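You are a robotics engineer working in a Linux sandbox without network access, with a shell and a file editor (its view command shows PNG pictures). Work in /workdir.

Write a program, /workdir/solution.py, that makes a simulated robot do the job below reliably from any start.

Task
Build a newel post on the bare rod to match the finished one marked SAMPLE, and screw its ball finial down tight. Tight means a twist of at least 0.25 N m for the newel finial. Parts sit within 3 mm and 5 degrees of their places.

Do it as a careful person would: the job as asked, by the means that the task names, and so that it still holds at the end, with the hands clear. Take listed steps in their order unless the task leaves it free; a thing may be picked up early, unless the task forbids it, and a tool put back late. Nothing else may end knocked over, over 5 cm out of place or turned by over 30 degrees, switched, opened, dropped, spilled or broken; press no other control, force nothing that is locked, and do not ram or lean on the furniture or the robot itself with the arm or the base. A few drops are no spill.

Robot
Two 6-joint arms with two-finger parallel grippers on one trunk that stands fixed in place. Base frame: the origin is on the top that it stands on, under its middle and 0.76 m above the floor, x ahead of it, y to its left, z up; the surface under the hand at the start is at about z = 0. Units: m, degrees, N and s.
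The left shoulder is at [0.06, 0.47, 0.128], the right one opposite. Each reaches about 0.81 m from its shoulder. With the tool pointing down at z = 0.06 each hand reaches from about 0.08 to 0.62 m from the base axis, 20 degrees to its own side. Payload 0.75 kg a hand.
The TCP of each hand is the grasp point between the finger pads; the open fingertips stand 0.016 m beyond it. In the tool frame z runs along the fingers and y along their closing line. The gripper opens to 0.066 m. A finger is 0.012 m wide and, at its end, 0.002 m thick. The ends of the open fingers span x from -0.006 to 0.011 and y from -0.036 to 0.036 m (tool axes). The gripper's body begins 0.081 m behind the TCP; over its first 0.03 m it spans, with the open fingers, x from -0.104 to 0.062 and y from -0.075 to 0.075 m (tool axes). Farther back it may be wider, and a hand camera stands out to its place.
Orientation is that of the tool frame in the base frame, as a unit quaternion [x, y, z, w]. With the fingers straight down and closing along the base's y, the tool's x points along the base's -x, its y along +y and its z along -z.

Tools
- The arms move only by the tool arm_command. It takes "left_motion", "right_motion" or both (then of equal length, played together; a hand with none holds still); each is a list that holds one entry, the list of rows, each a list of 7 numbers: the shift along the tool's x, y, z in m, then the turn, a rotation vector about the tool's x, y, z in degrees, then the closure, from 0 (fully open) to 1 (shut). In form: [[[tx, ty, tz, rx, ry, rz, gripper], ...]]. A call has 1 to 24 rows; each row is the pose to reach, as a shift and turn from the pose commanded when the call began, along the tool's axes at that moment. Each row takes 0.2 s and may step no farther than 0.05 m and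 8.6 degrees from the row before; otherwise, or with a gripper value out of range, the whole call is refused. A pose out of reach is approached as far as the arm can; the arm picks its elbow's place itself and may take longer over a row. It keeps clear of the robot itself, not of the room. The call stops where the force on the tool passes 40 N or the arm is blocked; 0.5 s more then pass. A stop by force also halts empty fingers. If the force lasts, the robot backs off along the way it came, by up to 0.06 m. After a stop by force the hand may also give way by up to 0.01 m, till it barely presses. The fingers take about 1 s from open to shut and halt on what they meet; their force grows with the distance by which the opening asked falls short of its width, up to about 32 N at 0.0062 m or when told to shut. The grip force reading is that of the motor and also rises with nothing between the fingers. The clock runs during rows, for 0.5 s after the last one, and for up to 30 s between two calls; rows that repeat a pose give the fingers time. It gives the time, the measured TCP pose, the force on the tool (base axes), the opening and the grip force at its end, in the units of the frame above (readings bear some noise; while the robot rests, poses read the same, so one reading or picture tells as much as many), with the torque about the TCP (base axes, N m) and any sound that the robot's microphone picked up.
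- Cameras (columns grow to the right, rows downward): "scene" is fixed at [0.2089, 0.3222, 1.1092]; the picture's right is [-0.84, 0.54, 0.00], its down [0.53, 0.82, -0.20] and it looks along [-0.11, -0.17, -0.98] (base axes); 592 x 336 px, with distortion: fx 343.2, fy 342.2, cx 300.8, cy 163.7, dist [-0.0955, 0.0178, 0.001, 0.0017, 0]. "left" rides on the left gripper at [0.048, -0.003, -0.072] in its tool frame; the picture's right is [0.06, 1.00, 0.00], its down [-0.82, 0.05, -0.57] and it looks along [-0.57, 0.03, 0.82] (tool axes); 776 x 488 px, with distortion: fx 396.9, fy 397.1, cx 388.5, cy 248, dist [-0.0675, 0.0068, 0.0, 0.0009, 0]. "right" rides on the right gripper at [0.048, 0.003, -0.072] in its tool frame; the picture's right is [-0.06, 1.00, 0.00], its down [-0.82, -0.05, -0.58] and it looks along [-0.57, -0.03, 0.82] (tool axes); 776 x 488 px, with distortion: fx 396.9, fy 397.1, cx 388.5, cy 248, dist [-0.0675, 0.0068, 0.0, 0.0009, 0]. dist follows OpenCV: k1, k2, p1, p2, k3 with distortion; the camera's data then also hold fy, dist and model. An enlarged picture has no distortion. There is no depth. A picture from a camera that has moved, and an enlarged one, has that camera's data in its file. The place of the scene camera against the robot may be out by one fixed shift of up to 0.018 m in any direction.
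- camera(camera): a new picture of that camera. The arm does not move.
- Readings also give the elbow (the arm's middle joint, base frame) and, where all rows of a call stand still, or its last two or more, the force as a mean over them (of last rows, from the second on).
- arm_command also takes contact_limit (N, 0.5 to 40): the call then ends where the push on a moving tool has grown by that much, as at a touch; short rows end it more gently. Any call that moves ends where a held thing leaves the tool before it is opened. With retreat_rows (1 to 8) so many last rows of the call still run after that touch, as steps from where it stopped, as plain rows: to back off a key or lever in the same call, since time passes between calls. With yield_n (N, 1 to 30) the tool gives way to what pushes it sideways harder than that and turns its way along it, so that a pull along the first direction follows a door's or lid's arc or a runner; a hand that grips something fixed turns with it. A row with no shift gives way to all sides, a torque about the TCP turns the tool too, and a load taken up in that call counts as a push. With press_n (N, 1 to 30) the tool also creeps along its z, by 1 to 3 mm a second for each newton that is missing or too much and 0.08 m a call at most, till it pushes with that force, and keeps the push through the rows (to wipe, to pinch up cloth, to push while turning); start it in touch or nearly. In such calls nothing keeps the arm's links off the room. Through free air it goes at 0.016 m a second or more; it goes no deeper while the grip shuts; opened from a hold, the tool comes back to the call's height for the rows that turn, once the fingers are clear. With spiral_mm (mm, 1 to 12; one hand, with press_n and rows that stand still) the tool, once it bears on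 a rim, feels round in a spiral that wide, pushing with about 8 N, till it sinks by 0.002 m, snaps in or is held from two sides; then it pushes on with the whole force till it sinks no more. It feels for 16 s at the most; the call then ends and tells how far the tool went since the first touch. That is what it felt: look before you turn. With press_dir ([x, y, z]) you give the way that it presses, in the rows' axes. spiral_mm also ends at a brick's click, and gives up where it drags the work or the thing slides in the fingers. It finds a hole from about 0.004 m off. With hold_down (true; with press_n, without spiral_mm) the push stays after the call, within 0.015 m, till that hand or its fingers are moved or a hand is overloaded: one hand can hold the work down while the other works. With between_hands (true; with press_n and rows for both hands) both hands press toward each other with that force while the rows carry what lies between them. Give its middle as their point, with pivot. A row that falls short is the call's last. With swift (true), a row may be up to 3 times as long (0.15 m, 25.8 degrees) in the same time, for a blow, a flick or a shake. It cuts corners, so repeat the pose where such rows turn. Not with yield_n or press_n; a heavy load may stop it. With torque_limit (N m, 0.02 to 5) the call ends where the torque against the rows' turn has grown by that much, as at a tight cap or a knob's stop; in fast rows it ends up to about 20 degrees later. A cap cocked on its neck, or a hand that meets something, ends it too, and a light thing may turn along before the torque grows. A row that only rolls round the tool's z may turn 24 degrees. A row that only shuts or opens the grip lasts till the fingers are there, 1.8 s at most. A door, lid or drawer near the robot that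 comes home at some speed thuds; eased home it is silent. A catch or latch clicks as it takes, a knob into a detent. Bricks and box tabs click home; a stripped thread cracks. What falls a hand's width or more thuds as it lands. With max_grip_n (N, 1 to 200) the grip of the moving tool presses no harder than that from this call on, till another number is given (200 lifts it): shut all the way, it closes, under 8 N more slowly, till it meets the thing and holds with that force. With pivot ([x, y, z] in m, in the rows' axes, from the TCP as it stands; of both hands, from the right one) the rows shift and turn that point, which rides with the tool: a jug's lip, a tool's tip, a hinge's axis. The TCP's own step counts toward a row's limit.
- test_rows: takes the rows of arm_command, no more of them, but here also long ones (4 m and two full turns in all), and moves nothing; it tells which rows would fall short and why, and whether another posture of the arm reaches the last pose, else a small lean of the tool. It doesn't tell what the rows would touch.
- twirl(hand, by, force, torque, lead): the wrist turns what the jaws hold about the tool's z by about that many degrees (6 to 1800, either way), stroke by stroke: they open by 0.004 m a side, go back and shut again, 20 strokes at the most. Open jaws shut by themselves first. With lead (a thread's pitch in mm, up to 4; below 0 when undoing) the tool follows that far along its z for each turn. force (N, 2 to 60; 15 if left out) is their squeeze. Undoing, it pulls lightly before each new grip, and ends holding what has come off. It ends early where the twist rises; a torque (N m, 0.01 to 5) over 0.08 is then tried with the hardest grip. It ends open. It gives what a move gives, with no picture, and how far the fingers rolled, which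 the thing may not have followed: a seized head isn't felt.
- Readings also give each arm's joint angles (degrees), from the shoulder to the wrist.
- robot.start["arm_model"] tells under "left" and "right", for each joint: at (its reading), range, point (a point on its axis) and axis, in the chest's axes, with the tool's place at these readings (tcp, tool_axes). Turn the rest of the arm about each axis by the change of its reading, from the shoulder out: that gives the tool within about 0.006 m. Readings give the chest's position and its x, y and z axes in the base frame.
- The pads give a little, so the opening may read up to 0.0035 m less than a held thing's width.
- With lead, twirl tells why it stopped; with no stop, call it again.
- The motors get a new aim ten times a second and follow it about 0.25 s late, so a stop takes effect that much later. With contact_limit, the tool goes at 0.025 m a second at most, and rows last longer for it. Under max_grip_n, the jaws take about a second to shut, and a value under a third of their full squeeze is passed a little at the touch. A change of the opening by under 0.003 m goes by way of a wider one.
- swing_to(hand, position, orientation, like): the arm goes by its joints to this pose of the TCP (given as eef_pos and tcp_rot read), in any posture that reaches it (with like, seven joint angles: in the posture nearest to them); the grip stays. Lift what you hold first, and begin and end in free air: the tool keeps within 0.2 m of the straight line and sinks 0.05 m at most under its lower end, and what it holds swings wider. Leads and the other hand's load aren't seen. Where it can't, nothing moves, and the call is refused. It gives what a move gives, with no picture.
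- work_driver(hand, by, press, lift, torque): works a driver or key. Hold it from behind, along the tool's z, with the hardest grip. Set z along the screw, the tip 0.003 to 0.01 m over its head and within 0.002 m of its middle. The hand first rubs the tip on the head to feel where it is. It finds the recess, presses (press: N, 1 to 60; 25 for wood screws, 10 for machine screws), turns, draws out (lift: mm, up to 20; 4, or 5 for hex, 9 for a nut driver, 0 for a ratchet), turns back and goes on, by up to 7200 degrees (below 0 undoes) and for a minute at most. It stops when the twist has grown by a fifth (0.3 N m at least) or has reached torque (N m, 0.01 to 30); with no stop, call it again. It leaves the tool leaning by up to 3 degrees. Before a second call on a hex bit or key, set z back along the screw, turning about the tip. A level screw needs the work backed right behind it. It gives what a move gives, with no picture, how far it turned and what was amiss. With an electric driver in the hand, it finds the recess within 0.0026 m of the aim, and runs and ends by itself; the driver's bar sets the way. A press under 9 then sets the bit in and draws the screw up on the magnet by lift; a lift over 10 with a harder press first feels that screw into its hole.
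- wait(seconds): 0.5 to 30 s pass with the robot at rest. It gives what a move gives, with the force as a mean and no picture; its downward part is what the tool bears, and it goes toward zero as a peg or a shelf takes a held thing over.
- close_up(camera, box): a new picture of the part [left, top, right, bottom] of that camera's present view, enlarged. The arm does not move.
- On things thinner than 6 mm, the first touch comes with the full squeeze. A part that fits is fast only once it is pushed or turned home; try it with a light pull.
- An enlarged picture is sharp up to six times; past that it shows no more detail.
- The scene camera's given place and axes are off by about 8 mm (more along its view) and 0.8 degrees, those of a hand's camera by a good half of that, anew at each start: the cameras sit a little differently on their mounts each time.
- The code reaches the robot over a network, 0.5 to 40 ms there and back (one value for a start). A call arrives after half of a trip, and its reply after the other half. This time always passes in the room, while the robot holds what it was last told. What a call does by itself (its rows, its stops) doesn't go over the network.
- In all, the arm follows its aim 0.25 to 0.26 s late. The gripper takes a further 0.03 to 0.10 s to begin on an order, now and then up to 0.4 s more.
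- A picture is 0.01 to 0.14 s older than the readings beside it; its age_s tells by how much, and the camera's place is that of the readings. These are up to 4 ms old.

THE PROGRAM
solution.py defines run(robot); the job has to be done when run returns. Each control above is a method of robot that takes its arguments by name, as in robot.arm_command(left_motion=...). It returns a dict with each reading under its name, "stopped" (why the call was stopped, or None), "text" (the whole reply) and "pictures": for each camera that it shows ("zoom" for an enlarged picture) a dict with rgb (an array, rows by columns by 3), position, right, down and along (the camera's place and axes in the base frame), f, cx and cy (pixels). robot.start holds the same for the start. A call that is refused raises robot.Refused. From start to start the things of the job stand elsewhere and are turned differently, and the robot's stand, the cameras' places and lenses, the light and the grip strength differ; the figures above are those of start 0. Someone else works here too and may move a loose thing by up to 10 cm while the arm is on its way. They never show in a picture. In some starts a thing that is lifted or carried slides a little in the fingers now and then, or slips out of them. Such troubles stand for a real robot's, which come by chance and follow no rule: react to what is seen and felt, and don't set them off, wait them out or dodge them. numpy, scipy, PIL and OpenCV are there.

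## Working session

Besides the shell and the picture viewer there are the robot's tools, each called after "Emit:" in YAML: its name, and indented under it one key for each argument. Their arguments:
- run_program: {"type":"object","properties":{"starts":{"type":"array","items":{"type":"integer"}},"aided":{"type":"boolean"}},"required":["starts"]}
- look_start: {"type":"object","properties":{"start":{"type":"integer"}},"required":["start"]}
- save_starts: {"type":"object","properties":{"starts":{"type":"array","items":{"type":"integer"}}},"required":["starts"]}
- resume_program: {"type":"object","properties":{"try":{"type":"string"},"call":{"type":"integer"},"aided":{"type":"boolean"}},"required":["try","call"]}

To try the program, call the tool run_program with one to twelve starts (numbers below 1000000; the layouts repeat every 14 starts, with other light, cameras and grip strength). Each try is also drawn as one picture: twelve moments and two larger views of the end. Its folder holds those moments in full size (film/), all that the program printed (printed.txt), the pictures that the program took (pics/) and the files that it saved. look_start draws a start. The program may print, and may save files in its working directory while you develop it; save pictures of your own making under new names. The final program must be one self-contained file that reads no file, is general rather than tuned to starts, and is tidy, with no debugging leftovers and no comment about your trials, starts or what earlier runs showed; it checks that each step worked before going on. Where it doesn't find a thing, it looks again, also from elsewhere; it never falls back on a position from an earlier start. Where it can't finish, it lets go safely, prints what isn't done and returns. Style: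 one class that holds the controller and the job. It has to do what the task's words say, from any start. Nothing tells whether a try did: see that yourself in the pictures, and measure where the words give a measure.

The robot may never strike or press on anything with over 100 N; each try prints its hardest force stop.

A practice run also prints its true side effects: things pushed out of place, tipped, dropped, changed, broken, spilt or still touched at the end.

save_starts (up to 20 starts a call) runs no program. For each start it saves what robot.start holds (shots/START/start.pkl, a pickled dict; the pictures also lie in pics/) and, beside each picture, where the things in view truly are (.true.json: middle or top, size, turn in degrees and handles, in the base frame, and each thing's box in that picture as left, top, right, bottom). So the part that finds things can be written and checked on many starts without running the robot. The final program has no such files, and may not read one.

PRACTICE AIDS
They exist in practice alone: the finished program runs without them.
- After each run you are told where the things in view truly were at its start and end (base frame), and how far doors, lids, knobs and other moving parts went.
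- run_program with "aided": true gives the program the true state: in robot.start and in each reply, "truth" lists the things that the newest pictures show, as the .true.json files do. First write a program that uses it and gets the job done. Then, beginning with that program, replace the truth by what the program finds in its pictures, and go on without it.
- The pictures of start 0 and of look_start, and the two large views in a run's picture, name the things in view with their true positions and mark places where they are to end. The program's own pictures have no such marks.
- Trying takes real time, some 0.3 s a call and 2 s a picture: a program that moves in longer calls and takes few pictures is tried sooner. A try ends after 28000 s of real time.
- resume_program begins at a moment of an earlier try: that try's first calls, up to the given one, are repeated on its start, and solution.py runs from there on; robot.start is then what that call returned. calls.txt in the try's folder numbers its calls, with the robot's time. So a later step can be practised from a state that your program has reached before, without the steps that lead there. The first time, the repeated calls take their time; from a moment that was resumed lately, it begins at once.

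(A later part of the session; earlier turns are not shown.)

```bash
cd /workdir && cat src/d_job.py | head -520
```

```text
    # ------------------------------------------------------------ finding things

    def find_posts(self):
        """Look over the bench until the sample, known by its label, and the bare rod are found."""
        for arm in self.arms:
            self.rise(arm, CLEAR_HEIGHT)
        for (x, y), arm in itertools.product(SEARCH_SPOTS, self.arms):
            spot = np.array([x, arm.side * y, 0])
            view = self.look_down(arm, spot, 0.48, 35, 35)
            label = find_label(view, spot, 0.25)
            for plate in find_plates(view, spot, 0.25):
                if label is not None and np.linalg.norm(plate.position - label) < 0.09:
                    self.sample = plate.position * [1, 1, 0]
                elif self.sample is None or np.linalg.norm(plate.position - self.sample) > 0.12:
                    self.rod = plate.position * [1, 1, 0]
            if self.rod is not None and self.sample is not None:
                return
        raise RuntimeError("the sample and the bare rod weren't both found")

    def read_sample(self):
        arm = self.nearest_arm(self.sample)
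        for azimuth in (20, 40, 0, 60):
            view = self.look_across(arm, self.sample, -arm.side * azimuth)
            for plate in find_plates(view, self.sample, 0.12)[:1]:
                order, support = fit_sample(view, plate)
                if support > 0.55:
                    self.order, self.sample = order, plate.position * [1, 1, 0]
                    return
        raise RuntimeError("the order of the sample's parts couldn't be made out")

    def sight_post(self, arm, view, proof):
        """Find the post in a view, where it was or near there. Says whether it is where it was."""
        fit = arm.post and fit_post(view, arm.post.position, turn("z", bearing(arm.post.axes[:, 0])), self.stack, 0.5)
        if not (fit and proof(fit)):
            fit = find_post(view, self.rod, 0.13, self.stack, 0.5, proof)
        if fit is None or np.linalg.norm(fit.position - self.sample) < 0.1:
            return False
        before, arm.post, self.rod = self.rod, fit, fit.position * [1, 1, 0]
        return np.linalg.norm(self.rod - before) < 0.025

    def sight_tip(self, arm, azimuth, lean):
        """Measure the rod's tip from close to where the hand will be when it threads a part."""
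        for change in (0, 25, -25):
            tools = [leaning_tool(azimuth + change + more, lean) for more in fan(10, 60)]
            self.go_to_first(arm, ((self.rod + height * UP - 0.03 * heading(tool_angles(tool)[0]), tool)
                                   for height in (0.28, 0.31) for tool in tools), 0.015)
            if self.sight_post(arm, self.look(arm), is_post):
                return
        raise RuntimeError("the rod's tip isn't to be seen from above")

    def watch_post(self, arm, azimuth):
        """Put the arm where it sees the post from the side, about along this bearing."""
        for change in (0, 20, -20, 40):
            if self.sight_post(arm, self.look_across(arm, self.rod, azimuth + change), is_plate):
                return
        raise RuntimeError("the post isn't to be seen from the side")

    def look_over(self, spot, twist):
        """A view from above of the bench round this spot, with the two posts masked."""
        view = self.look_down(self.nearest_arm(spot), spot * [1, 1, 0], 0.38, 40, twist)
        mask_post(view, self.rod, self.stack)
        mask_post(view, self.sample, self.order)
        return view

    def find_kit(self):
        """Look over the bench until most of the parts are seen together."""
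        side = -np.sign(self.sample[1])
        for sign, (x, y) in itertools.product((side, -side), SEARCH_SPOTS):
            with noting_setback():
                spot = np.array([x, sign * y, 0])
                found = find_parts(self.look_over(spot, 35), dict.fromkeys(self.order, spot), 0.2, [])
                places = [place for strength, place in found.values() if strength > PLAIN]
                if len(places) >= 4:
                    self.last_seen = dict.fromkeys(self.order, np.median(places, axis=0))
                    return
        raise RuntimeError("the parts aren't to be seen on the bench")

    def check_loose(self, view):
        """Forget the parts that aren't where they were, of those that the view takes in."""
        for name, place in list(self.loose.items()):
            part = PARTS[name]
            rim = circle_edges(place + part.grip * UP, part.radius, 12)[:, :3]
            if is_visible(view, project(view, rim)).all() and locate_part(view, part, place)[0] < FAINT:
                del self.loose[name]

    def survey(self, name):
        """Look for the named part round where it was last, and for the others too. Says whether it was found."""
        wanted = [other for other in self.order if other not in self.stack]
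        evidence = dict.fromkeys(self.loose, PLAIN)

        def unsure():
            return [other for other in wanted if other not in self.loose or evidence[other] < PLAIN]

        for count, offset in enumerate(SURVEY_OFFSETS):
            focus = [name] if name in unsure() else unsure() or wanted
            spot = np.mean([self.last_seen[other] for other in focus], axis=0) + offset
            with noting_setback():
                view = self.look_over(spot, 35 + 45 * (count % 2))
                self.check_loose(view)
                centres = {other: self.last_seen[other] for other in unsure()}
                taken = [place for other, place in self.loose.items() if other not in centres]
                for other, (strength, place) in find_parts(view, centres, 0.18 + 0.01 * count, taken).items():
                    if other not in self.loose or strength > evidence[other]:
                        evidence[other], self.loose[other] = strength, place
            if not unsure() or (name in self.loose and count >= 2):
                self.last_seen.update(self.loose)
                return True
        print(f"The {name} isn't to be seen on the bench.")
        return False

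    # ------------------------------------------------------------ making room round the rod

    def draw_plate_out(self):
        """Pull the plate forward by its bare rod, so that the parts pass the foot of the robot's mast."""
        pull, opening = np.array([min(0.11 - self.rod[0], 0.045), 0, 0]), 0.03

        def poses(azimuth):
            tool, back = leaning_tool(azimuth, 55), -0.05 * heading(azimuth)
            return [(self.rod + 0.1 * UP - tool @ PINCH + shift, tool) for shift in (back, 0, pull, pull + back)]

        arm, azimuth = max(itertools.product(self.arms, range(0, 360, 5)),
                           key=lambda way: min(self.room(way[0], pose, opening, "post") for pose in poses(way[1])))
        self.sight_tip(arm, azimuth, 40)
        before, on_rod, pulled, clear = poses(azimuth)
        arm.closure = 1 - opening / FULL_OPENING
        self.travel(arm, *before)
        try:
            self.move(arm, *on_rod, 0.005)
            if abs(self.set_jaws(arm, 0) + 0.001 - 2 * ROD_RADIUS) > 0.004:
                raise RuntimeError("the jaws didn't close on the rod")
            self.move(arm, *pulled, 0.003, free=False)
            self.rod = self.rod + pull
        finally:
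            self.set_jaws(arm, opening)
            self.move(arm, *clear, 0.008)
            arm.closure = 0.0
            self.rise(arm, 0.27)
        self.sight_tip(arm, azimuth, 40)

    # ------------------------------------------------------------ planning the grip

    def grip_pose(self, name, foot, tool):
        """The TCP's pose that holds a standing part, with the fingertips just off the ground."""
        tips = np.array([[-0.005, 0, 0.016], [0.010, 0, 0.016]]) - PINCH
        height = max(PARTS[name].grip, 0.001 - (tips @ tool[2]).min())
        return foot + height * UP - tool @ PINCH, tool

    def opening_for(self, name):
        return min(2 * PARTS[name].radius + 0.016, FULL_OPENING)

    def plan_azimuths(self, arm, name):
        """For each lean of the grip that has room over the rod, the way the fingers then point."""
        def room_at(height, azimuth, lean):
            pose = self.grip_pose(name, self.rod + height * UP, leaning_tool(azimuth, lean))
            return self.room(arm, pose, self.opening_for(name), "post")

        favourite, arrival = bearing(self.rod - arm.shoulder) - arm.side * 55, ROD_TOP + HOVER + 0.008
        heights = np.linspace(top_of(self.stack) + 0.008, arrival, 5)
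        merits = {azimuth: min(0.015, *(room_at(height, azimuth, THREADING_LEAN) for height in heights))
                  - 0.0001 * abs(azimuth - favourite) for azimuth in favourite + np.array(fan(5, 150))}
        ranked = [azimuth for azimuth in sorted(merits, key=merits.get, reverse=True)
                  if merits[azimuth] > max(merits.values()) - 0.008]
        choices = {lean: [azimuth for azimuth in ranked if room_at(arrival, azimuth, lean) > 0.008]
                   for lean in (THREADING_LEAN, 40, 35, 30, 25, 15, 5)}
        return {lean: azimuths[0] for lean, azimuths in choices.items() if azimuths}

    def plan_grip(self, arm, name, failed):
        """The tool's axes for picking a part up, and the fingers' azimuth at the rod.

        A grip is the better the more room it has, the more it is like the one at the rod and unlike failed ones.
        """
        plans = []
        for lean, azimuth in self.plan_azimuths(arm, name).items():
            over_rod = self.grip_pose(name, self.rod + ROD_TOP * UP, leaning_tool(azimuth, lean))
            for way in range(0, 360, 5):
                point, tool = self.grip_pose(name, self.loose[name], leaning_tool(way, lean))
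                room = self.room(arm, (point, tool), self.opening_for(name), name)
                if room > 0.002 and all(self.room(arm, (point + z * UP, tool), but=name) > 0.015 for z in (0.1, 0.2)):
                    effort = np.abs(inverse_kinematics(arm, point, tool) - inverse_kinematics(arm, *over_rod))[3:].max()
                    repeats = sum(np.linalg.norm(to_rotvec(tool.T @ other)) < 15 for other in failed)
                    merit = min(room, 0.014) - 0.00002 * effort + 0.00012 * lean - 0.004 * repeats
                    plans.append((merit, tool, azimuth))
        if not plans:
            del self.loose[name]
            raise RuntimeError(f"there is no room to take hold of the {name}")
        return max(plans, key=lambda plan: plan[0])[1:]

    # ------------------------------------------------------------ picking a part up

    def approach(self, arm, name, tool):
        """Come down on a part with open jaws, looking again on the way.

        Only the closest views tell by the part's size whether it stands on the board or on the bench.
        """
        part = PARTS[name]
        arm.closure = 1 - self.opening_for(name) / FULL_OPENING
        self.travel(arm, *self.grip_pose(name, self.loose[name] + 0.16 * UP, tool))
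        for height, step, search in APPROACH:
            place = self.loose[name]
            point, _ = self.grip_pose(name, place + height * UP, tool)
            self.move(arm, point, tool, step, **({"contact_limit": 20} if height < 0.1 else {}))
            if self.pose(arm)[0][2] > point[2] + 0.005 + 0.1 * height:
                raise RuntimeError(f"the hand met something on its way down to the {name}")
            view = self.look(arm)
            fit = fit_standing(view, part, place, search)
            if fit.support < 0.45 or colour_match(view, part, fit.position) < 0.5:
                del self.loose[name]
                raise RuntimeError(f"the {name} isn't where it was")
            close = place[2] + height < BOARD_TOP + 0.01
            self.loose[name] = fit.position if close else on_floor(view, part, fit.position, place[2])
            grip = self.grip_pose(name, self.loose[name], tool)
            if self.room(arm, grip, but=name) < -0.002:
                raise RuntimeError(f"the {name} stands too close to something for this grip")
            if height == 0 and np.linalg.norm(grip[0] - point) < 0.007:
                break
        self.settle(arm, *grip, 0.0015)

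    def pick(self, arm, name, tool):
        """Take hold of a part and lift it."""
        part = PARTS[name]
        self.approach(arm, name, tool)
        width = self.set_jaws(arm, 0)
        if abs(width + 0.001 - 2 * part.radius) > 0.005:
            raise RuntimeError(f"the jaws closed to {1000 * width:.0f} mm on the {name}")
        foot = fit_part(self.look(arm), part, self.loose.pop(name), 0.004, 0.004).position
        arm.held = SimpleNamespace(name=name, width=width, home=(foot, tool_angles(tool)[0]), threaded=False)
        self.hold_at(arm, foot, np.eye(3))
        self.doubt_sag(arm, 0.1)
        self.rise(arm, foot[2] + 0.18)

    def held_pose(self, arm):
        tcp, tool = self.pose(arm)
        return tcp + tool @ arm.held.position, tool @ arm.held.axes

    def hold_at(self, arm, foot, axes):
        """Take note that the held part has this pose now."""
        tcp, tool = self.pose(arm)
        arm.held.position, arm.held.axes = tool.T @ (foot - tcp), tool.T @ axes

    def carrying_pose(self, arm, foot, azimuth):
        """The TCP's pose that puts the held part upright with its foot at this point."""
        axis = arm.held.axes[:, 2]
        across = unit(np.array([0.0, 1.0, 0.0]) - axis * axis[1])
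        tool = turn("z", azimuth) @ np.stack([np.cross(axis, across), -across, axis])
        return foot - tool @ arm.held.position, tool

    # ------------------------------------------------------------ putting it on the rod

    def watch_tip(self, watcher, view, search):
        """Measure the rod's tip in an enlarged view from the side."""
        tip = fit_tip(view, watcher.post.tip, self.stack, search)
        if tip.support < 0.3:
            raise RuntimeError("the top of the post isn't where it was")
        watcher.post.tip = tip.position

    def see_held(self, arm):
        """Check with the hand's own camera whether the held part has slid in the fingers.

        The jaws keep its waist in the middle, so a crown that has moved toward one of them tells of a tilt.
        """
        part, (foot, axes) = PARTS[arm.held.name], self.held_pose(arm)
        crown = foot + part.crown * axes[:, 2]
        fit = fit_crown(self.look(arm), part, crown)
        if fit.support < 0.4:
            raise RuntimeError(f"the {arm.held.name} has turned in the fingers")
        if np.linalg.norm((fit.position - crown) * [1, 1, 0.25]) > 0.001:
            jaws, lever = self.pose(arm)[1][:, 1], part.crown - part.grip
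            tilt = np.degrees((fit.position - crown) @ jaws * lever / (lever**2 + 0.008**2))
            axes = from_rotvec(tilt * np.cross(UP, jaws)) @ axes
            self.hold_at(arm, fit.position - part.crown * axes[:, 2], axes)

    def watch_held(self, arm, tip_shows=True):
        """Have the other hand's camera measure the held part against the rod's tip. Says whether it could."""
        self.see_held(arm)
        watcher, part = self.other(arm), PARTS[arm.held.name]
        foot, axes = self.held_pose(arm)
        view = self.look_closely(watcher, watcher.backdrop.box)
        if tip_shows:
            self.watch_tip(watcher, view, 0.003)
        ignore_backdrop(view, watcher.backdrop)
        expected = watcher.post.tip + foot - arm.post.tip
        fit = fit_from_side(view, part, expected, axes, 0.0045, 12)
        if fit.support < 0.35:
            return False
        toward, *seen = side_axes(view, expected)
        tool = self.pose(arm)[1]
        tilted = from_rotvec(to_rotvec(fit.axes @ axes.T) @ toward * (tool[:, 1] @ toward) * tool[:, 1]) @ axes
        swing = (axes - tilted) @ (part.crown * UP)
        self.hold_at(arm, foot + swing, tilted)
        forward = np.stack([heading(tool_angles(tool)[0]), UP], 1)
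        arm.post.tip = arm.post.tip - forward @ np.linalg.solve(seen @ forward, seen @ (fit.position - expected - swing))
        return True

    def sight_for_threading(self, arm, azimuth, lean):
        """Have both hands find the rod's tip: the other one from the side, where it stays, and this one from above."""
        watcher = self.other(arm)
        self.watch_post(watcher, azimuth + arm.side * 90)
        watcher.backdrop = self.look_closely(watcher, self.box_around(watcher, watcher.post.tip + 0.02 * UP))
        self.watch_tip(watcher, watcher.backdrop, 0.012)
        self.sight_tip(arm, azimuth, lean)
        if level_distance(arm.post.position, watcher.post.position) > 0.025:
            raise RuntimeError("the plate isn't where it was")

    def bring_over_rod(self, arm, azimuth):
        """Carry the held part to just over the rod, under the eyes of the other hand."""
        watcher, before = self.other(arm), self.other(arm).post
        self.travel(arm, *self.carrying_pose(arm, arm.post.tip + HOVER * UP, azimuth))
        if (not self.sight_post(watcher, self.look(watcher), is_plate)
                or np.linalg.norm(watcher.post.position - before.position) > 0.012):
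            raise RuntimeError("the plate isn't where it was")
        watcher.post = before
        self.move(arm, *self.carrying_pose(arm, arm.post.tip + 0.025 * UP, azimuth), 0.005)
        self.watch_held(arm)

    def thread(self, arm, azimuth):
        """Feel the held part onto the rod's tip."""
        def over_tip(height):
            return self.carrying_pose(arm, arm.post.tip + nudge * heading(azimuth + 90) + height * UP, azimuth)

        is_finial = arm.held.name == FINIAL
        entry, pushes = (0.0015, (0.008, 0.012)) if is_finial else (0.008, (0.013, 0.02))
        for nudge in (0, 0.002, -0.002, 0.004, -0.004):
            self.move(arm, *over_tip(0.012), 0.005)
            self.watch_held(arm)
            self.settle(arm, *over_tip(0.005))
            for push in pushes:
                self.move(arm, *over_tip(-push), 0.002, free=False)
                seen = self.watch_held(arm, tip_shows=False)
                foot, axes = self.held_pose(arm)
                depth = arm.post.tip[2] - foot[2]
                in_line = level_distance(arm.post.tip, foot) < 0.006 and axes[2, 2] > np.cos(np.radians(7))
                if in_line and depth > entry and (seen or not is_finial):
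                    arm.held.threaded, arm.post.tip = True, foot + depth * UP
                    return
                if not in_line or depth < entry - 0.006:
                    break
            self.move(arm, self.pose(arm)[0] + (depth + 0.016) * UP, self.pose(arm)[1], 0.005)
        raise RuntimeError(f"the {arm.held.name} didn't go onto the rod")

    def on_rod(self, arm, height):
        """The point on the rod at this height over the bench."""
        return arm.post.tip + (height - ROD_TOP) * UP

    def slide_down(self, arm, height, azimuth):
        """Take the threaded part down to this height, making up for what the hand trails by."""
        start, trail = self.held_pose(arm)[0][2] - self.on_rod(arm, 0)[2], 0.0
        for level in np.linspace(start, height, int(abs(start - height) / 0.035) + 2)[1:]:
            self.move(arm, *self.carrying_pose(arm, self.on_rod(arm, level - trail), azimuth), 0.005, free=False)
            trail += self.held_pose(arm)[0][2] - self.on_rod(arm, level)[2]
            if trail > 0.018:
                raise RuntimeError(f"the {arm.held.name} stuck on the rod")

    def pivot_held(self, arm, lean):
        """With the part on the rod and the grip eased, lean the fingers further about their pads.

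        The pads drag the part along until it binds on the rod, so they go a little past the mark and come back.
        """
        tcp, tool = self.pose(arm)
        foot, _ = self.held_pose(arm)
        azimuth, start = tool_angles(tool)
        pads = foot + UP * np.clip((tcp + tool @ PINCH - foot)[2], 0, PARTS[arm.held.name].height)
        pinch = tool.T @ (pads - tcp)
        self.set_jaws(arm, 0, 5)
        tools = [leaning_tool(azimuth, angle) for angle in np.arange(lean + 3, start, -1.5)[::-1]]
        self.follow(arm, [(pads - axes @ pinch, axes) for axes in tools], free=False)
        self.set_jaws(arm, 0)
        self.move(arm, pads - leaning_tool(azimuth, lean) @ pinch, leaning_tool(azimuth, lean), free=False)
        self.hold_at(arm, foot, np.eye(3))

    def lower(self, arm, azimuth):
        """Take the threaded part down to its seat, with the fingers leaning so that the rod passes the hand."""
        seat = top_of(self.stack)
        point, tool = self.carrying_pose(arm, self.on_rod(arm, seat), azimuth)
        if gap_to_posts(HAND_BODY @ tool.T + point, [(*arm.post.tip[:2], ROD_RADIUS, arm.post.tip[2], 0.0)]) < 0.005:
            self.slide_down(arm, ROD_TOP - PARTS[arm.held.name].height - 0.008, azimuth)
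            self.pivot_held(arm, THREADING_LEAN + 1)
        self.slide_down(arm, seat, azimuth)

    def free_hand(self, arm):
        """Let go of what the hand holds, on the rod or else where it came from, and back away."""
        held = arm.held
        if held and not held.threaded:
            point, tool = self.carrying_pose(arm, *held.home)
            self.rise(arm, point[2] + 0.16)
            self.travel(arm, point + 0.16 * UP, tool)
            self.move(arm, point + 0.02 * UP, tool, 0.015)
            self.move(arm, point, tool, 0.003, free=False)
            self.loose[held.name] = held.home[0]
        self.set_jaws(arm, self.opening_for(held.name) if held else FULL_OPENING)
        arm.held = None
        self.doubt_sag(arm, 0.1)
        point, tool = self.pose(arm)
        if held and held.threaded:
            self.move(arm, point - 0.06 * tool[:, 2], tool, 0.008)
        arm.closure = 0.0
        self.rise(arm, 0.27)

    def height_on_rod(self, watcher, name):
        """How far the part sits above its seat, as seen from the side; None if it isn't there."""
        part, below = PARTS[name], (top_of(self.stack) - ROD_TOP) * UP
        view = self.look_closely(watcher, self.box_around(watcher, watcher.post.tip + below + 0.01 * UP))
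        if name == FINIAL:
            self.watch_tip(watcher, view, 0.012)
            seat = watcher.post.tip + below
        else:
            seat = watcher.post.position + top_of(self.stack) * watcher.post.axes[:, 2]
        fit = fit_from_side(view, part, seat + 0.005 * UP, np.eye(3), 0.01, 0)
        if fit.support < 0.45 or colour_match(view, part, fit.position) < 0.5:
            return None
        return fit.position[2] - seat[2]

    def is_fitted(self, watcher, name, azimuth):
        """Whether the part rests on its seat, or the finial on the rod's tip."""
        for change in (0, 25, -25):
            self.watch_post(watcher, azimuth + change)
            height = self.height_on_rod(watcher, name)
            if height is not None and height < (0.0108 if name == FINIAL else 0.004):
                return True
        return False

    def take_to_rod(self, name, failed):
        """Make one attempt to put the part on the rod. Says whether it is there."""
        for arm in self.arms:
            if arm.held:
                self.free_hand(arm)
        if not self.stack and np.linalg.norm(self.rod) < MAST_CLEARANCE:
            with noting_setback():
                self.draw_plate_out()
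        if not self.survey(name):
            watcher = self.nearest_arm(self.sample)
            return self.is_fitted(watcher, name, watcher.side * 50)
        arm = self.nearest_arm(self.loose[name])
        self.make_way(arm, self.rod)
        tool, azimuth = self.plan_grip(arm, name, failed)
        self.sight_for_threading(arm, azimuth, tool_angles(tool)[1])
        carried = False
        with noting_setback():
            self.pick(arm, name, tool)
            self.bring_over_rod(arm, azimuth)
            carried = True
            self.thread(arm, azimuth)
            if name != FINIAL:
                self.lower(arm, azimuth)
        self.free_hand(arm)
        if name in self.loose:
            failed.append(tool)
            return False
        return carried and self.is_fitted(self.other(arm), name, azimuth + arm.side * 90)

    def put_on(self, name):
        """Put the next part on the rod, starting over whenever something goes amiss."""
        failed = []
        for _ in range(ATTEMPTS):
            with noting_setback():
                if self.take_to_rod(name, failed):
                    return
        raise RuntimeError(f"the {name} couldn't be put on the rod")

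    # ------------------------------------------------------------ screwing the finial down

    def turning_pose(self, azimuth, lean, back=0.0):
        """The TCP's pose with the finial's ball between the pads, or so far back from there."""
        tool = leaning_tool(azimuth, lean)
        return self.loose[FINIAL] + PARTS[FINIAL].grip * UP - (BALL_DEPTH + back) * tool[:, 2], tool

    def longest_stroke(self, arm, lean):
        """The first and the last azimuth of the longest turn about the ball that has room."""
        strokes, first, before = [(0, 0)], None, None
        for azimuth in range(360, -360, -10):
            point, tool = self.turning_pose(azimuth, lean)
            q = inverse_kinematics(arm, point, tool)
            if min(self.room(arm, (point + rise * UP, tool), but=FINIAL) for rise in (-0.012, 0.01)) < 0.012:
                first = None
                continue
            if first is None or np.abs(q - before).max() > 40:
                first = azimuth
            before = q
            if first - azimuth <= 300:
                strokes.append((first, azimuth))
        return max(strokes, key=lambda stroke: stroke[0] - stroke[1])

    def plan_strokes(self, failed):
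        """The arm, the lean and the stroke for turning the finial, with a way for the hand to come and go."""
        plans = []
        for arm, lean in itertools.product(self.arms, fan(10, 40)):
            self.loose[FINIAL] = arm.post.position + FINIAL_START * UP
            first, last = self.longest_stroke(arm, lean)
            ways = ((azimuth, lean + more) for more in fan(10, 30) for azimuth in range(last, first + 1, 10))
            way_in = next((way for way in ways if self.room(arm, self.turning_pose(*way, 0.06)) > 0.012), None)
            if first - last >= 40 and way_in:
                plans.append(SimpleNamespace(arm=arm, lean=lean, first=first, last=last, way_in=way_in))
        if not plans:
            raise RuntimeError("there is no room to turn the finial")
        return max(plans, key=lambda plan: plan.first - plan.last - 3 * abs(plan.lean)
                   - 80 * failed.count((plan.arm.hand, plan.lean)))

    def see_ball(self, arm, search):
        fit = fit_part(self.look(arm), PARTS[FINIAL], self.loose[FINIAL], search, 0.004)
        if fit.support < 0.4:
            raise RuntimeError("the finial isn't to be seen between the fingers")
        self.loose[FINIAL] = fit.position

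    def reach_ball(self, plan):
        """Put the open fingers round the ball, looking again on the way."""
        azimuth, lean = plan.way_in
        self.travel(plan.arm, *self.turning_pose(azimuth, lean, 0.06))
        for search, back in ((0.02, 0.03), (0.006, 0.012), (0.004, 0.0)):
            self.see_ball(plan.arm, search)
            self.move(plan.arm, *self.turning_pose(azimuth, lean if back > 0.02 else plan.lean, back), 0.008)

    def leave_ball(self, plan):
        self.set_jaws(plan.arm, FULL_OPENING)
        self.sweep(plan, plan.way_in[0], 24)
        self.move(plan.arm, *self.turning_pose(*plan.way_in, 0.06), 0.008)

    def sweep(self, plan, end, step, press=None, **options):
        """Turn the hand about the ball to this azimuth. A hand that grips follows the thread and presses down."""
        start = plan.last + (tool_angles(self.pose(plan.arm)[1])[0] - plan.last + 30) % 360 - 30
        path = []
```

```bash
cd /workdir && sed -n 515,640p src/d_job.py; cat src/z_tail.py; sed -n 48,74p src/c_ctrl.py
```

```text
        self.move(plan.arm, *self.turning_pose(*plan.way_in, 0.06), 0.008)

    def sweep(self, plan, end, step, press=None, **options):
        """Turn the hand about the ball to this azimuth. A hand that grips follows the thread and presses down."""
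        start = plan.last + (tool_angles(self.pose(plan.arm)[1])[0] - plan.last + 30) % 360 - 30
        path = []
        for azimuth in np.linspace(start, end, int(abs(end - start) / step) + 2)[1:]:
            point, tool = self.turning_pose(azimuth, plan.lean)
            sink = 0 if press is None else press + THREAD_PITCH * (start - azimuth) / 360
            path.append((point - sink * UP, tool))
        return self.follow(plan.arm, path, free=press is None, swift=step > 8, **options)

    def regrip(self, plan, azimuth, force):
        """Take hold of the ball afresh. Gives the twist that the joints' friction alone shows."""
        self.sweep(plan, min(azimuth + 6, plan.first), 24)
        self.see_ball(plan.arm, 0.003)
        self.sweep(plan, azimuth, 2)
        idle = self.twist(plan)
        self.settle(plan.arm, *self.turning_pose(azimuth, plan.lean), 0.0015)
        if abs(self.set_jaws(plan.arm, 0, force) + 0.001 - 2 * PARTS[FINIAL].radius) > 0.004:
            raise RuntimeError("the jaws didn't close on the ball")
        return idle

    def twist(self, plan):
        """The torque against screwing down, as the wrist's last joint bears it."""
        axis = self.pose(plan.arm)[1][:, 2]
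        return self.reading(plan.arm, "moment") @ axis / axis[2]

    def finial_gap(self, watcher):
        gap = self.height_on_rod(watcher, FINIAL)
        if gap is None:
            raise RuntimeError("the finial isn't to be seen on the rod")
        return gap

    def run_down(self, plan, gap, force):
        """Turn the finial with a light grip, stroke by stroke, until it meets its seat."""
        seat, stroke = self.loose[FINIAL][2] - gap, plan.first - plan.last
        for turned in range(0, 3600, stroke):
            self.regrip(plan, plan.first, force)
            left = self.loose[FINIAL][2] - seat
            if gap - left < THREAD_PITCH * turned / 720 - 0.002:
                raise RuntimeError("the finial doesn't go down the thread")
            resisted = self.sweep(plan, plan.last, 24 if left > 0.003 else 6, 0.002, torque_limit=0.15)
            if resisted and left > 0.003:
                self.sweep(plan, plan.first, 6, 0.002)
            self.set_jaws(plan.arm, 0.06)
            if resisted and left <= 0.003:
                return
        raise RuntimeError("the finial didn't meet its seat")

    def wring(self, plan):
        """With a firm grip, turn on in small steps until the twist is well over the one asked for.

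        The hand presses down the while, which keeps the plate from turning on the bench.
        """
        idle, twists = self.regrip(plan, plan.first - 6, 200), [0.0]
        for azimuth in range(plan.first - 10, max(plan.last, plan.first - 90), -4):
            self.sweep(plan, azimuth, 2, min(0.004 + 0.001 * len(twists), 0.012))
            twists.append(self.twist(plan) - idle)
            if min(twists[-2:]) > 1.5 * TIGHT_TORQUE:
                return twists[-1]
        raise RuntimeError(f"the finial's twist rose to only {max(twists):.2f} N m")

    def tighten(self, failed):
        """Screw the finial down from wherever it is on the thread, and give the twist that it took."""
        self.loose[FINIAL] = self.rod + FINIAL_START * UP
        for arm in sorted(self.arms, key=lambda arm: np.linalg.norm(self.pose(arm)[0] - self.loose[FINIAL])):
            self.watch_post(arm, arm.side * 50)
        plan, force = self.plan_strokes(failed), 8 + 4 * len(failed)
        failed.append((plan.arm.hand, plan.lean))
        watcher = self.other(plan.arm)
        gap = self.finial_gap(watcher)
        self.loose[FINIAL] = plan.arm.post.position + (top_of(self.stack) + gap) * UP
        self.reach_ball(plan)
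        try:
            self.run_down(plan, gap, force)
            twist = self.wring(plan)
        finally:
            self.leave_ball(plan)
        self.park(plan.arm)
        if self.finial_gap(watcher) > 0.0015:
            raise RuntimeError("the finial is tight on the thread but not down on its seat")
        return twist

    def fit_finial(self):
        """Put the finial on and screw it down, starting over whenever something goes amiss."""
        self.put_on(FINIAL)
        failed = []
        for _ in range(ATTEMPTS):
            with noting_setback():
                return self.tighten(failed)
            with noting_setback():
                watcher, nearer = sorted(self.arms, key=lambda arm: -np.linalg.norm(self.pose(arm)[0] - self.rod))
                self.rise(nearer, CLEAR_HEIGHT)
                if not self.is_fitted(watcher, FINIAL, watcher.side * 50):
                    del self.loose[FINIAL]
                    self.put_on(FINIAL)
        raise RuntimeError("the finial couldn't be screwed down tight")

    # ------------------------------------------------------------ the job

    def build(self):
        self.find_posts()
        self.calibrate()
        self.read_sample()
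        self.find_kit()
        for name in self.order[:-1]:
            self.put_on(name)
            self.stack.append(name)
        return self.fit_finial()

    def run(self):
        try:
            twist = self.build()
            print(f"The post is built, and its finial is screwed down with {twist:.2f} N m.")
        except RuntimeError as trouble:
            missing = ", ".join(name for name in self.order if name not in self.stack)
            print(f"Giving up: {trouble}. Not done: {missing}.")
        for arm in self.arms:
            try:
                if arm.held:
                    self.free_hand(arm)
                self.park(arm)
            except RuntimeError as trouble:
                print(f"The {arm.hand} arm stays where it is: {trouble}.")

def run(robot):
    NewelBuilder(robot).run()

    def call(self, control, **arguments):
        try:
            reply = getattr(self.robot, control)(**arguments)
        except self.robot.Refused as refusal:
            raise RuntimeError(f"{control} was refused: {refusal}") from refusal
        if "left_eef_pos" in reply:
            self.readings = reply
        return reply

    def reading(self, arm, name):
        return np.array(self.readings[f"{arm.hand}_{name}"], float)

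    def joints(self, arm):
        """The joint readings, made finer with the TCP reading."""
        coarse = np.delete(self.reading(arm, "joint angles"), 2)
        fine = inverse_kinematics(arm, self.reading(arm, "eef_pos"), forward_kinematics(arm, coarse)[1])
        return fine if fine is not None and np.abs(fine - coarse).max() < 2 else coarse

    def pose(self, arm):
        """Where the TCP truly is, as far as the calibration knows."""
        return forward_kinematics(arm, self.joints(arm) + arm.offsets)

    def aim(self, arm, q, point, axes):
        """The joint readings of a pose, and the command that gets there from q against friction."""
        goal = inverse_kinematics(arm, point, axes)
        if goal is None:
```

```bash
cd /workdir && cat dev/devbase.py; cat dev/e13.py; cat mk.sh; cat dev/sm.sh
```

```text
import pickle, time, inspect, traceback, os
np.set_printoptions(precision=1,suppress=True,linewidth=200)
def who(): return '>'.join(f.function for f in inspect.stack(0)[::-1] if f.function in STEPS)
STEPS=('draw_plate_out find_posts calibrate read_sample survey watch_post sight_tip pick bring_over_rod thread lower sweep regrip run_down wring reach_ball free_hand is_fitted height_on_rod watch_held pivot_held travel settle rise set_jaws tighten centre_on_ball stroke park').split()
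class Dev(NewelBuilder):
    def __init__(s,robot,state=None):
        global DEV; DEV=s; s.n=0; s.jf=open('joints.log','w'); s.lf=open('dev.log','w'); s.tr={}; s.t0=time.time()
        if state is None: super().__init__(robot)
        else:
            s.__dict__.update(state); s.robot=robot; robot.start={**robot.start,'pictures':s.start0['pictures'],'arm_model':s.start0['arm_model']}
            for a in s.arms: a.backdrop=getattr(a,'backdrop',None)
        s.upd(robot.start)
    def checkpoint(s,tag):
        d={k:v for k,v in vars(s).items() if k not in ('jf','lf','robot','t0','last')}; d['start0']=getattr(s,'start0',s.robot.start)
        d['readings']={k:v for k,v in s.readings.items() if k!='pictures'}
        pickle.dump(d,open('state_%03d_%s.pkl'%(s.n,tag.replace(' ','_')),'wb'))
    def upd(s,r):
        for t in r.get('truth') or []:
            if t['name'].startswith('newel'):
                n=t['name'][6:]; old=s.tr.get(n); s.tr[n]=t
                if old and (np.linalg.norm(np.subtract(old['centre'],t['centre']))>.0025 or abs(old['tilt']-t['tilt'])>2) and not any(a.held and a.held.name==n for a in s.arms): s.log('MOVED',n,old['centre'],'->',t['centre'],'tilt',t['tilt'],'yaw',t['yaw'])
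    def log(s,*a): print(s.n,*a,file=s.lf,flush=True)
    def call(s,control,**k):
        try: r=super().call(control,**k)
        finally: s.n+=1
        s.upd(r); s.last=r
        if 'left_eef_pos' in r and control not in ('camera','close_up'):
            h=k.get('hand') or ('right' if 'right_motion' in k else 'left')
            a=s.arms[h=='right']; p,R=s.pose(a)
            extra=[l for l in r['text'].split('\n') if not l.startswith(('t:','left_','right_','chest','left joints','right joints'))]
            s.log(who(),h[0],'t',r['t'],'p',p*1000,'az %.0f lean %.1f'%tool_angles(R),'F',r[h+'_contact_force'],'Mz',r[h+'_moment'][2],'w %.1f'%(1000*r[h+'_gripper_width']),r[h+'_finger_force'],{x:y for x,y in k.items() if x not in ('left_motion','right_motion','position','orientation','like','hand')} or '',' | '.join(extra))
        return r
    def send(s,arm,poses,**o):
        q0=s.joints(arm); r=super().send(arm,poses,**o); c=inverse_kinematics(arm,*arm.command)
        if c is not None: print(s.n,arm.hand[0],s.readings['t'],int(bool(r)),len(poses),*np.round(np.r_[q0,c,s.joints(arm)],3),file=s.jf,flush=True)
        return r
    def calibrated(s,arm,picture):
        v=super().calibrated(arm,picture); d={k:x for k,x in vars(v).items() if k not in ('gradient','rgb','fields')}
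        d['png']=cv2.imencode('.png',np.clip(v.rgb*0.6,0,255).astype(np.uint8))[1]; d['truth']=dict(s.tr); d['stack']=list(s.stack); d['hand']=arm.hand; d['tool']=s.pose(arm)
        s.vn='%03d_%s'%(s.n,who().replace('>','-')); pickle.dump(d,open('view_%s.pkl'%s.vn,'wb')); return v
    def show(s,*names):
        s.call('camera',camera='scene')
        s.log('TRUTH',*[(n,s.tr[n]['centre'],s.tr[n]['tilt'],s.tr[n]['yaw']) for n in names if n in s.tr])
    def watch_held(s,arm,*a,**k):
        t0=arm.post.tip.copy(); f0,a0=s.held_pose(arm); r=super().watch_held(arm,*a,**k); f,A=s.held_pose(arm); n=arm.held.name
        tr=''
        if n in s.tr and 'foot plate' in s.tr: tr=(np.r_[s.tr[n]['centre'][:2],s.tr[n]['foot_top_z'][0]]-np.r_[s.tr['foot plate']['centre'][:2],ROD_TOP])*1000,s.tr[n]['tilt']
        s.log('WATCH',r,'corr',(f-f0)*1000,'tip',(arm.post.tip-t0)*1000,to_rotvec(A@a0.T),'foot-tip',(f-arm.post.tip)*1000,'tilt %.1f'%np.degrees(np.arccos(A[2,2])),'true',tr); return r
    def put_on(s,name):
        s.checkpoint(name); s.log('=====',name,'real %.0f'%(time.time()-s.t0)); super().put_on(name)
    def tighten(s,f):
        s.checkpoint('tighten'); s.log('===== tighten real %.0f'%(time.time()-s.t0)); return super().tighten(f)
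    def plan_strokes(s,f):
        p=super().plan_strokes(f); s.log('STROKES',p.arm.hand,p.lean,p.first,p.last,p.way_in); return p
    def see_ball(s,arm,search):
        super().see_ball(arm,search); s.log('BALL',s.loose[FINIAL]*1000,[(s.tr[n]['yaw'],s.tr[n]['foot_top_z'][0]) for n in (FINIAL,'foot plate')])
    def twist(s,p):
        t=super().twist(p); s.log('TWIST %.2f'%t); return t
    def height_on_rod(s,w,name):
        h=super().height_on_rod(w,name); s.log('HEIGHT',name,h and round(h*1000,1)); return h
    def calibrate_joints(s,*a):
        r=super().calibrate_joints(*a); s.log('CAL',r,[(arm.offsets,arm.mount_twist,arm.mount*1000) for arm in s.arms],s.rod*1000); return r
    def plan_grip(s,arm,name,f):
        t,az=super().plan_grip(arm,name,f); s.log('PLAN',name,'rod az %.0f'%az,'grip %.0f %.0f'%tool_angles(t),'room %.1f'%(1000*s.room(arm,s.grip_pose(name,s.loose[name],t),s.opening_for(name),name))); return t,az
    def survey(s,name):
        r=super().survey(name); s.log('LOOSE',{n:(np.round(p*1000).astype(int).tolist(),int(1000*np.linalg.norm(p[:2]-s.tr[n]['centre'][:2])) if n in s.tr else '') for n,p in s.loose.items()}); return r

def traced(name,fmt):
    f=globals()[name]
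    def g(*a):
        r=f(*a); DEV.log(name,fmt(r,a))
        pickle.dump([x for x in a[1:]],open('args_%s_%s.pkl'%(DEV.vn,name),'wb'))
        return r
    globals()[name]=g
traced('fit_standing',lambda f,a:'%s %.2f col %.1f'%(f.position*1000,f.support,colour_match(a[0],a[1],f.position)))
if 0: traced('fit_part',lambda f,a:'%s %.2f col %.1f'%(f.position*1000,f.support,colour_match(a[0],a[1],f.position)))
traced('fit_post',lambda f,a:'%s tip %s yaw %.1f %.2f rod %.2f plate %.2f'%(f.position*1000,f.tip*1000,bearing(f.axes[:,0]),f.support,f.rod_support,f.plate_support))
traced('fit_crown',lambda f,a:'%s %.2f'%((f.position-a[2])*1000,f.support))
traced('fit_tip',lambda f,a:'%s %.2f'%((f.position-a[1])*1000,f.support))
traced('fit_from_side',lambda f,a:'%s %s %.2f col %.1f'%((f.position-a[2])*1000,to_rotvec(f.axes@a[3].T),f.support,colour_match(a[0],a[1],f.position)))
traced('fit_sample',lambda f,a:'%s %.2f'%(f[0]==list(PARTS) or f[0],f[1]))
traced('find_plates',lambda r,a:[(f.position*1000,round(f.support,2)) for f in r])
traced('find_label',lambda r,a:r)
_print=print
def print(*a,**k):
    _print(*a,**k)
    if 'file' not in k: DEV.log('PRINT',*a)
def run(robot):
    d=Dev(robot)
    try: d.run()
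    except Exception as e: print('CRASH',repr(e)); d.log(traceback.format_exc())
    d.checkpoint('end'); d.show(*PARTS,'foot plate'); print('real %.0f'%(time.time()-d.t0))
#!/bin/bash
cd /workdir
if [ -n "$1" ]; then cat src/[a-y]*.py dev/devbase.py $1 > solution.py; else cat src/*.py > solution.py; fi
python3 -m py_compile solution.py
#!/bin/bash
# sm.sh RUNPREFIX: one-screen summary of each run
for d in /workdir/runs/$1*; do echo "## $(basename $d) $(tail -1 $d/calls.txt)"; grep -E "^[0-9]+ (=====|PRINT|PLAN|STROKES|MOVED|HEIGHT|CAL False)" $d/dev.log | grep -v -E "${X:-xxxx}" | sed 's/ (the readings are.*//; s/ real [0-9]*//' | cut -c1-${W:-130} | awk '/=====/{printf "\n"} {printf "%s; ",$0} END{print ""}'; grep TWIST $d/dev.log | tail -8 | awk '{printf "%s ",$3} END{print ""}'; done
```

```bash
cd /workdir && awk '/===== tighten/{p=1} p' runs/031_start202/dev.log | grep -E "run_down|wring|BALL|TWIST|HEIGHT|STROKES|MOVED|PRINT" | sed 's/tighten>//; s/(the readings.*//' | cut -c1-210 | tail -60
```

```text
505 TWIST -0.05
506 tighten>run_down>regrip>settle r t 735.6 p [146.2 -20.2 268.1] az -40 lean 0.3 F [-1.8, -14.8, -8.3] Mz 0.07 w 59.6 0.1  
507 tighten>run_down>regrip>set_jaws r t 738.0 p [145.6 -20.1 268.4] az -40 lean 0.2 F [-2.3, -14.8, -2.2] Mz 0.02 w 45.7 8.5 {'max_grip_n': 8} 
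508 tighten>run_down>sweep r t 746.5 p [146.4 -20.5 268.1] az 179 lean 0.1 F [-0.7, -3.6, -5.0] Mz 0.06 w 45.7 9.0 {'swift': False, 'torque_limit': 0.15} 
509 tighten>run_down>sweep r t 750.0 p [145.9 -20.9 268. ] az 90 lean 0.4 F [3.1, 14.3, 4.8] Mz 0.08 w 45.7 9.2 {'swift': False, 'torque_limit': 0.15} 
510 tighten>run_down>set_jaws r t 751.6 p [145.3 -20.7 267.2] az 90 lean 0.6 F [2.9, 18.5, 8.4] Mz 0.02 w 59.9 0.1 {'max_grip_n': 200} 
511 tighten>run_down>regrip>sweep r t 754.1 p [145.9 -20.4 269.7] az -40 lean 0.1 F [2.1, 7.5, 7.7] Mz 0.03 w 59.9 0.0 {'swift': True} 
512 BALL [145.7 -20.5 226.8] [(-12.0, 0.225), (-98.0, 0.0)]
513 tighten>run_down>regrip>sweep r t 755.2 p [145.5 -20.4 267.3] az -40 lean 0.1 F [3.7, 19.3, 9.3] Mz -0.06 w 59.9 0.0 {'swift': False} 
513 TWIST -0.06
514 tighten>run_down>regrip>settle r t 755.9 p [145.6 -20.5 268.3] az -40 lean -0.3 F [-4.0, -17.1, -10.5] Mz 0.01 w 59.9 0.0  
515 tighten>run_down>regrip>set_jaws r t 758.3 p [145.7 -20.6 268.6] az -40 lean -0.2 F [1.2, 3.9, 9.1] Mz 0.06 w 45.8 8.4 {'max_grip_n': 8} 
516 tighten>run_down>sweep r t 764.5 p [142.5 -21.1 268.3] az 179 lean 0.1 F [-1.3, -2.1, -2.9] Mz 0.11 w 46.6 6.2 {'swift': False, 'torque_limit': 0.15} 
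517 MOVED foot plate [0.148, -0.024, 0.118] -> [0.149, -0.033, 0.124] tilt 4 yaw -99.0
517 MOVED foot cover [0.149, -0.024, 0.021] -> [0.15, -0.026, 0.026] tilt 4 yaw 130.0
517 MOVED tube [0.149, -0.024, 0.059] -> [0.15, -0.029, 0.065] tilt 4 yaw -97.0
517 MOVED collar [0.149, -0.024, 0.095] -> [0.15, -0.032, 0.1] tilt 4 yaw 119.0
517 MOVED urn [0.148, -0.023, 0.133] -> [0.148, -0.034, 0.138] tilt 4 yaw -102.0
517 MOVED bead [0.148, -0.024, 0.186] -> [0.148, -0.039, 0.191] tilt 4 yaw -84.0
517 MOVED neck ring [0.148, -0.024, 0.217] -> [0.147, -0.041, 0.222] tilt 4 yaw -92.0
517 MOVED finial [0.148, -0.024, 0.255] -> [0.147, -0.044, 0.259] tilt 4 yaw -145.0
517 tighten>run_down>sweep r t 770.8 p [139.  -17.5 270.6] az 103 lean 1.7 F [-0.2, 0.5, -2.4] Mz 0.0 w 25.6 4.3 {'swift': False, 'torque_limit': 0.15} stopped in row 14 (right hand): the held thing left the to
518 MOVED foot plate [0.149, -0.033, 0.124] -> [0.15, -0.024, 0.118] tilt 0 yaw -99.0
518 MOVED foot cover [0.15, -0.026, 0.026] -> [0.151, -0.025, 0.021] tilt 0 yaw 129.0
518 MOVED tube [0.15, -0.029, 0.065] -> [0.151, -0.024, 0.059] tilt 0 yaw -97.0
518 MOVED collar [0.15, -0.032, 0.1] -> [0.151, -0.024, 0.095] tilt 0 yaw 119.0
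518 MOVED urn [0.148, -0.034, 0.138] -> [0.15, -0.024, 0.133] tilt 0 yaw -102.0
518 MOVED bead [0.148, -0.039, 0.191] -> [0.15, -0.024, 0.186] tilt 0 yaw -84.0
518 MOVED neck ring [0.147, -0.041, 0.222] -> [0.15, -0.024, 0.217] tilt 0 yaw -92.0
518 MOVED finial [0.147, -0.044, 0.259] -> [0.15, -0.024, 0.255] tilt 0 yaw -145.0
520 PRINT Setback: the right arm was stopped: stopped in row 14 (right hand): the held thing left the tool; the commanded pose is now the measured one.
525 HEIGHT finial 0.0
529 STROKES right -10 20 -220 (-160, -10)
530 HEIGHT finial -0.5
533 BALL [148.1 -21.2 226.6] [(-145.0, 0.225), (-99.0, 0.0)]
535 BALL [147.7 -21.5 226. ] [(-145.0, 0.225), (-99.0, 0.0)]
537 BALL [148.1 -21.3 226.3] [(-145.0, 0.225), (-99.0, 0.0)]
539 tighten>run_down>regrip>sweep r t 806.9 p [149.6 -21.  267.4] az 19 lean -10.0 F [-4.5, -18.8, -11.1] Mz 0.02 w 65.3 0.0 {'swift': True} 
540 BALL [148.3 -21.5 226.2] [(-145.0, 0.225), (-99.0, 0.0)]
541 tighten>run_down>regrip>sweep r t 807.9 p [150.  -20.6 267.1] az 20 lean -10.1 F [-4.1, -20.8, -12.0] Mz -0.03 w 65.3 0.1 {'swift': False} 
541 TWIST 0.03
542 tighten>run_down>regrip>settle r t 808.8 p [149.8 -20.4 265.7] az 20 lean -10.0 F [6.3, 23.3, 11.2] Mz 0.1 w 65.3 0.0  
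543 tighten>run_down>regrip>set_jaws r t 811.3 p [149.9 -20.8 266.1] az 20 lean -9.9 F [4.9, 18.8, 6.1] Mz 0.12 w 46.7 9.1 {'max_grip_n': 12} 
544 tighten>run_down>sweep r t 812.8 p [148.8 -21.3 266.2] az 6 lean -10.0 F [-1.2, -2.1, -0.2] Mz -0.18 w 46.1 9.4 {'swift': False, 'torque_limit': 0.15} stopped in row 3 (right hand): the torque grew by the a
545 tighten>run_down>set_jaws r t 814.3 p [148.8 -21.7 266.3] az 7 lean -10.0 F [-1.7, -6.7, -5.6] Mz -0.01 w 60.1 0.1 {'max_grip_n': 200} 
546 tighten>wring>regrip>sweep r t 815.1 p [149.  -21.1 267.8] az 20 lean -9.8 F [-4.8, -18.5, -12.1] Mz -0.03 w 60.1 0.0 {'swift': True} 
547 BALL [148.2 -21.3 226.2] [(-146.0, 0.225), (-99.0, 0.0)]
548 tighten>wring>regrip>sweep r t 816.9 p [149.3 -20.4 266.2] az 15 lean -10.2 F [2.6, 10.2, 1.4] Mz 0.0 w 60.1 0.1 {'swift': False} 
548 TWIST 0.01
549 tighten>wring>regrip>settle r t 817.6 p [149.8 -21.3 269. ] az 14 lean -9.7 F [2.9, 9.7, 2.2] Mz 0.03 w 60.1 0.1  
550 tighten>wring>regrip>set_jaws r t 819.3 p [149.1 -21.3 269.6] az 14 lean -9.5 F [-1.5, -7.7, -11.4] Mz -0.01 w 45.7 33.5 {'max_grip_n': 200} 
551 tighten>wring>sweep r t 820.5 p [148.9 -21.8 268.8] az 11 lean -9.5 F [5.0, 21.9, 14.8] Mz 0.44 w 45.8 33.1 {'swift': False} 
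551 TWIST 0.33
552 tighten>wring>sweep r t 821.6 p [148.8 -21.8 268.8] az 8 lean -9.8 F [0.5, -0.5, -0.6] Mz 0.49 w 45.9 32.3 {'swift': False} 
552 TWIST 0.53
553 tighten>wring>sweep r t 822.7 p [148.8 -21.9 268.7] az 4 lean -9.7 F [5.8, 18.4, 14.6] Mz 0.58 w 45.8 32.7 {'swift': False} 
553 TWIST 0.54
558 HEIGHT finial -0.5
558 PRINT The post is built, and its finial is screwed down with 0.52 N m.
561 PRINT real 1288
```

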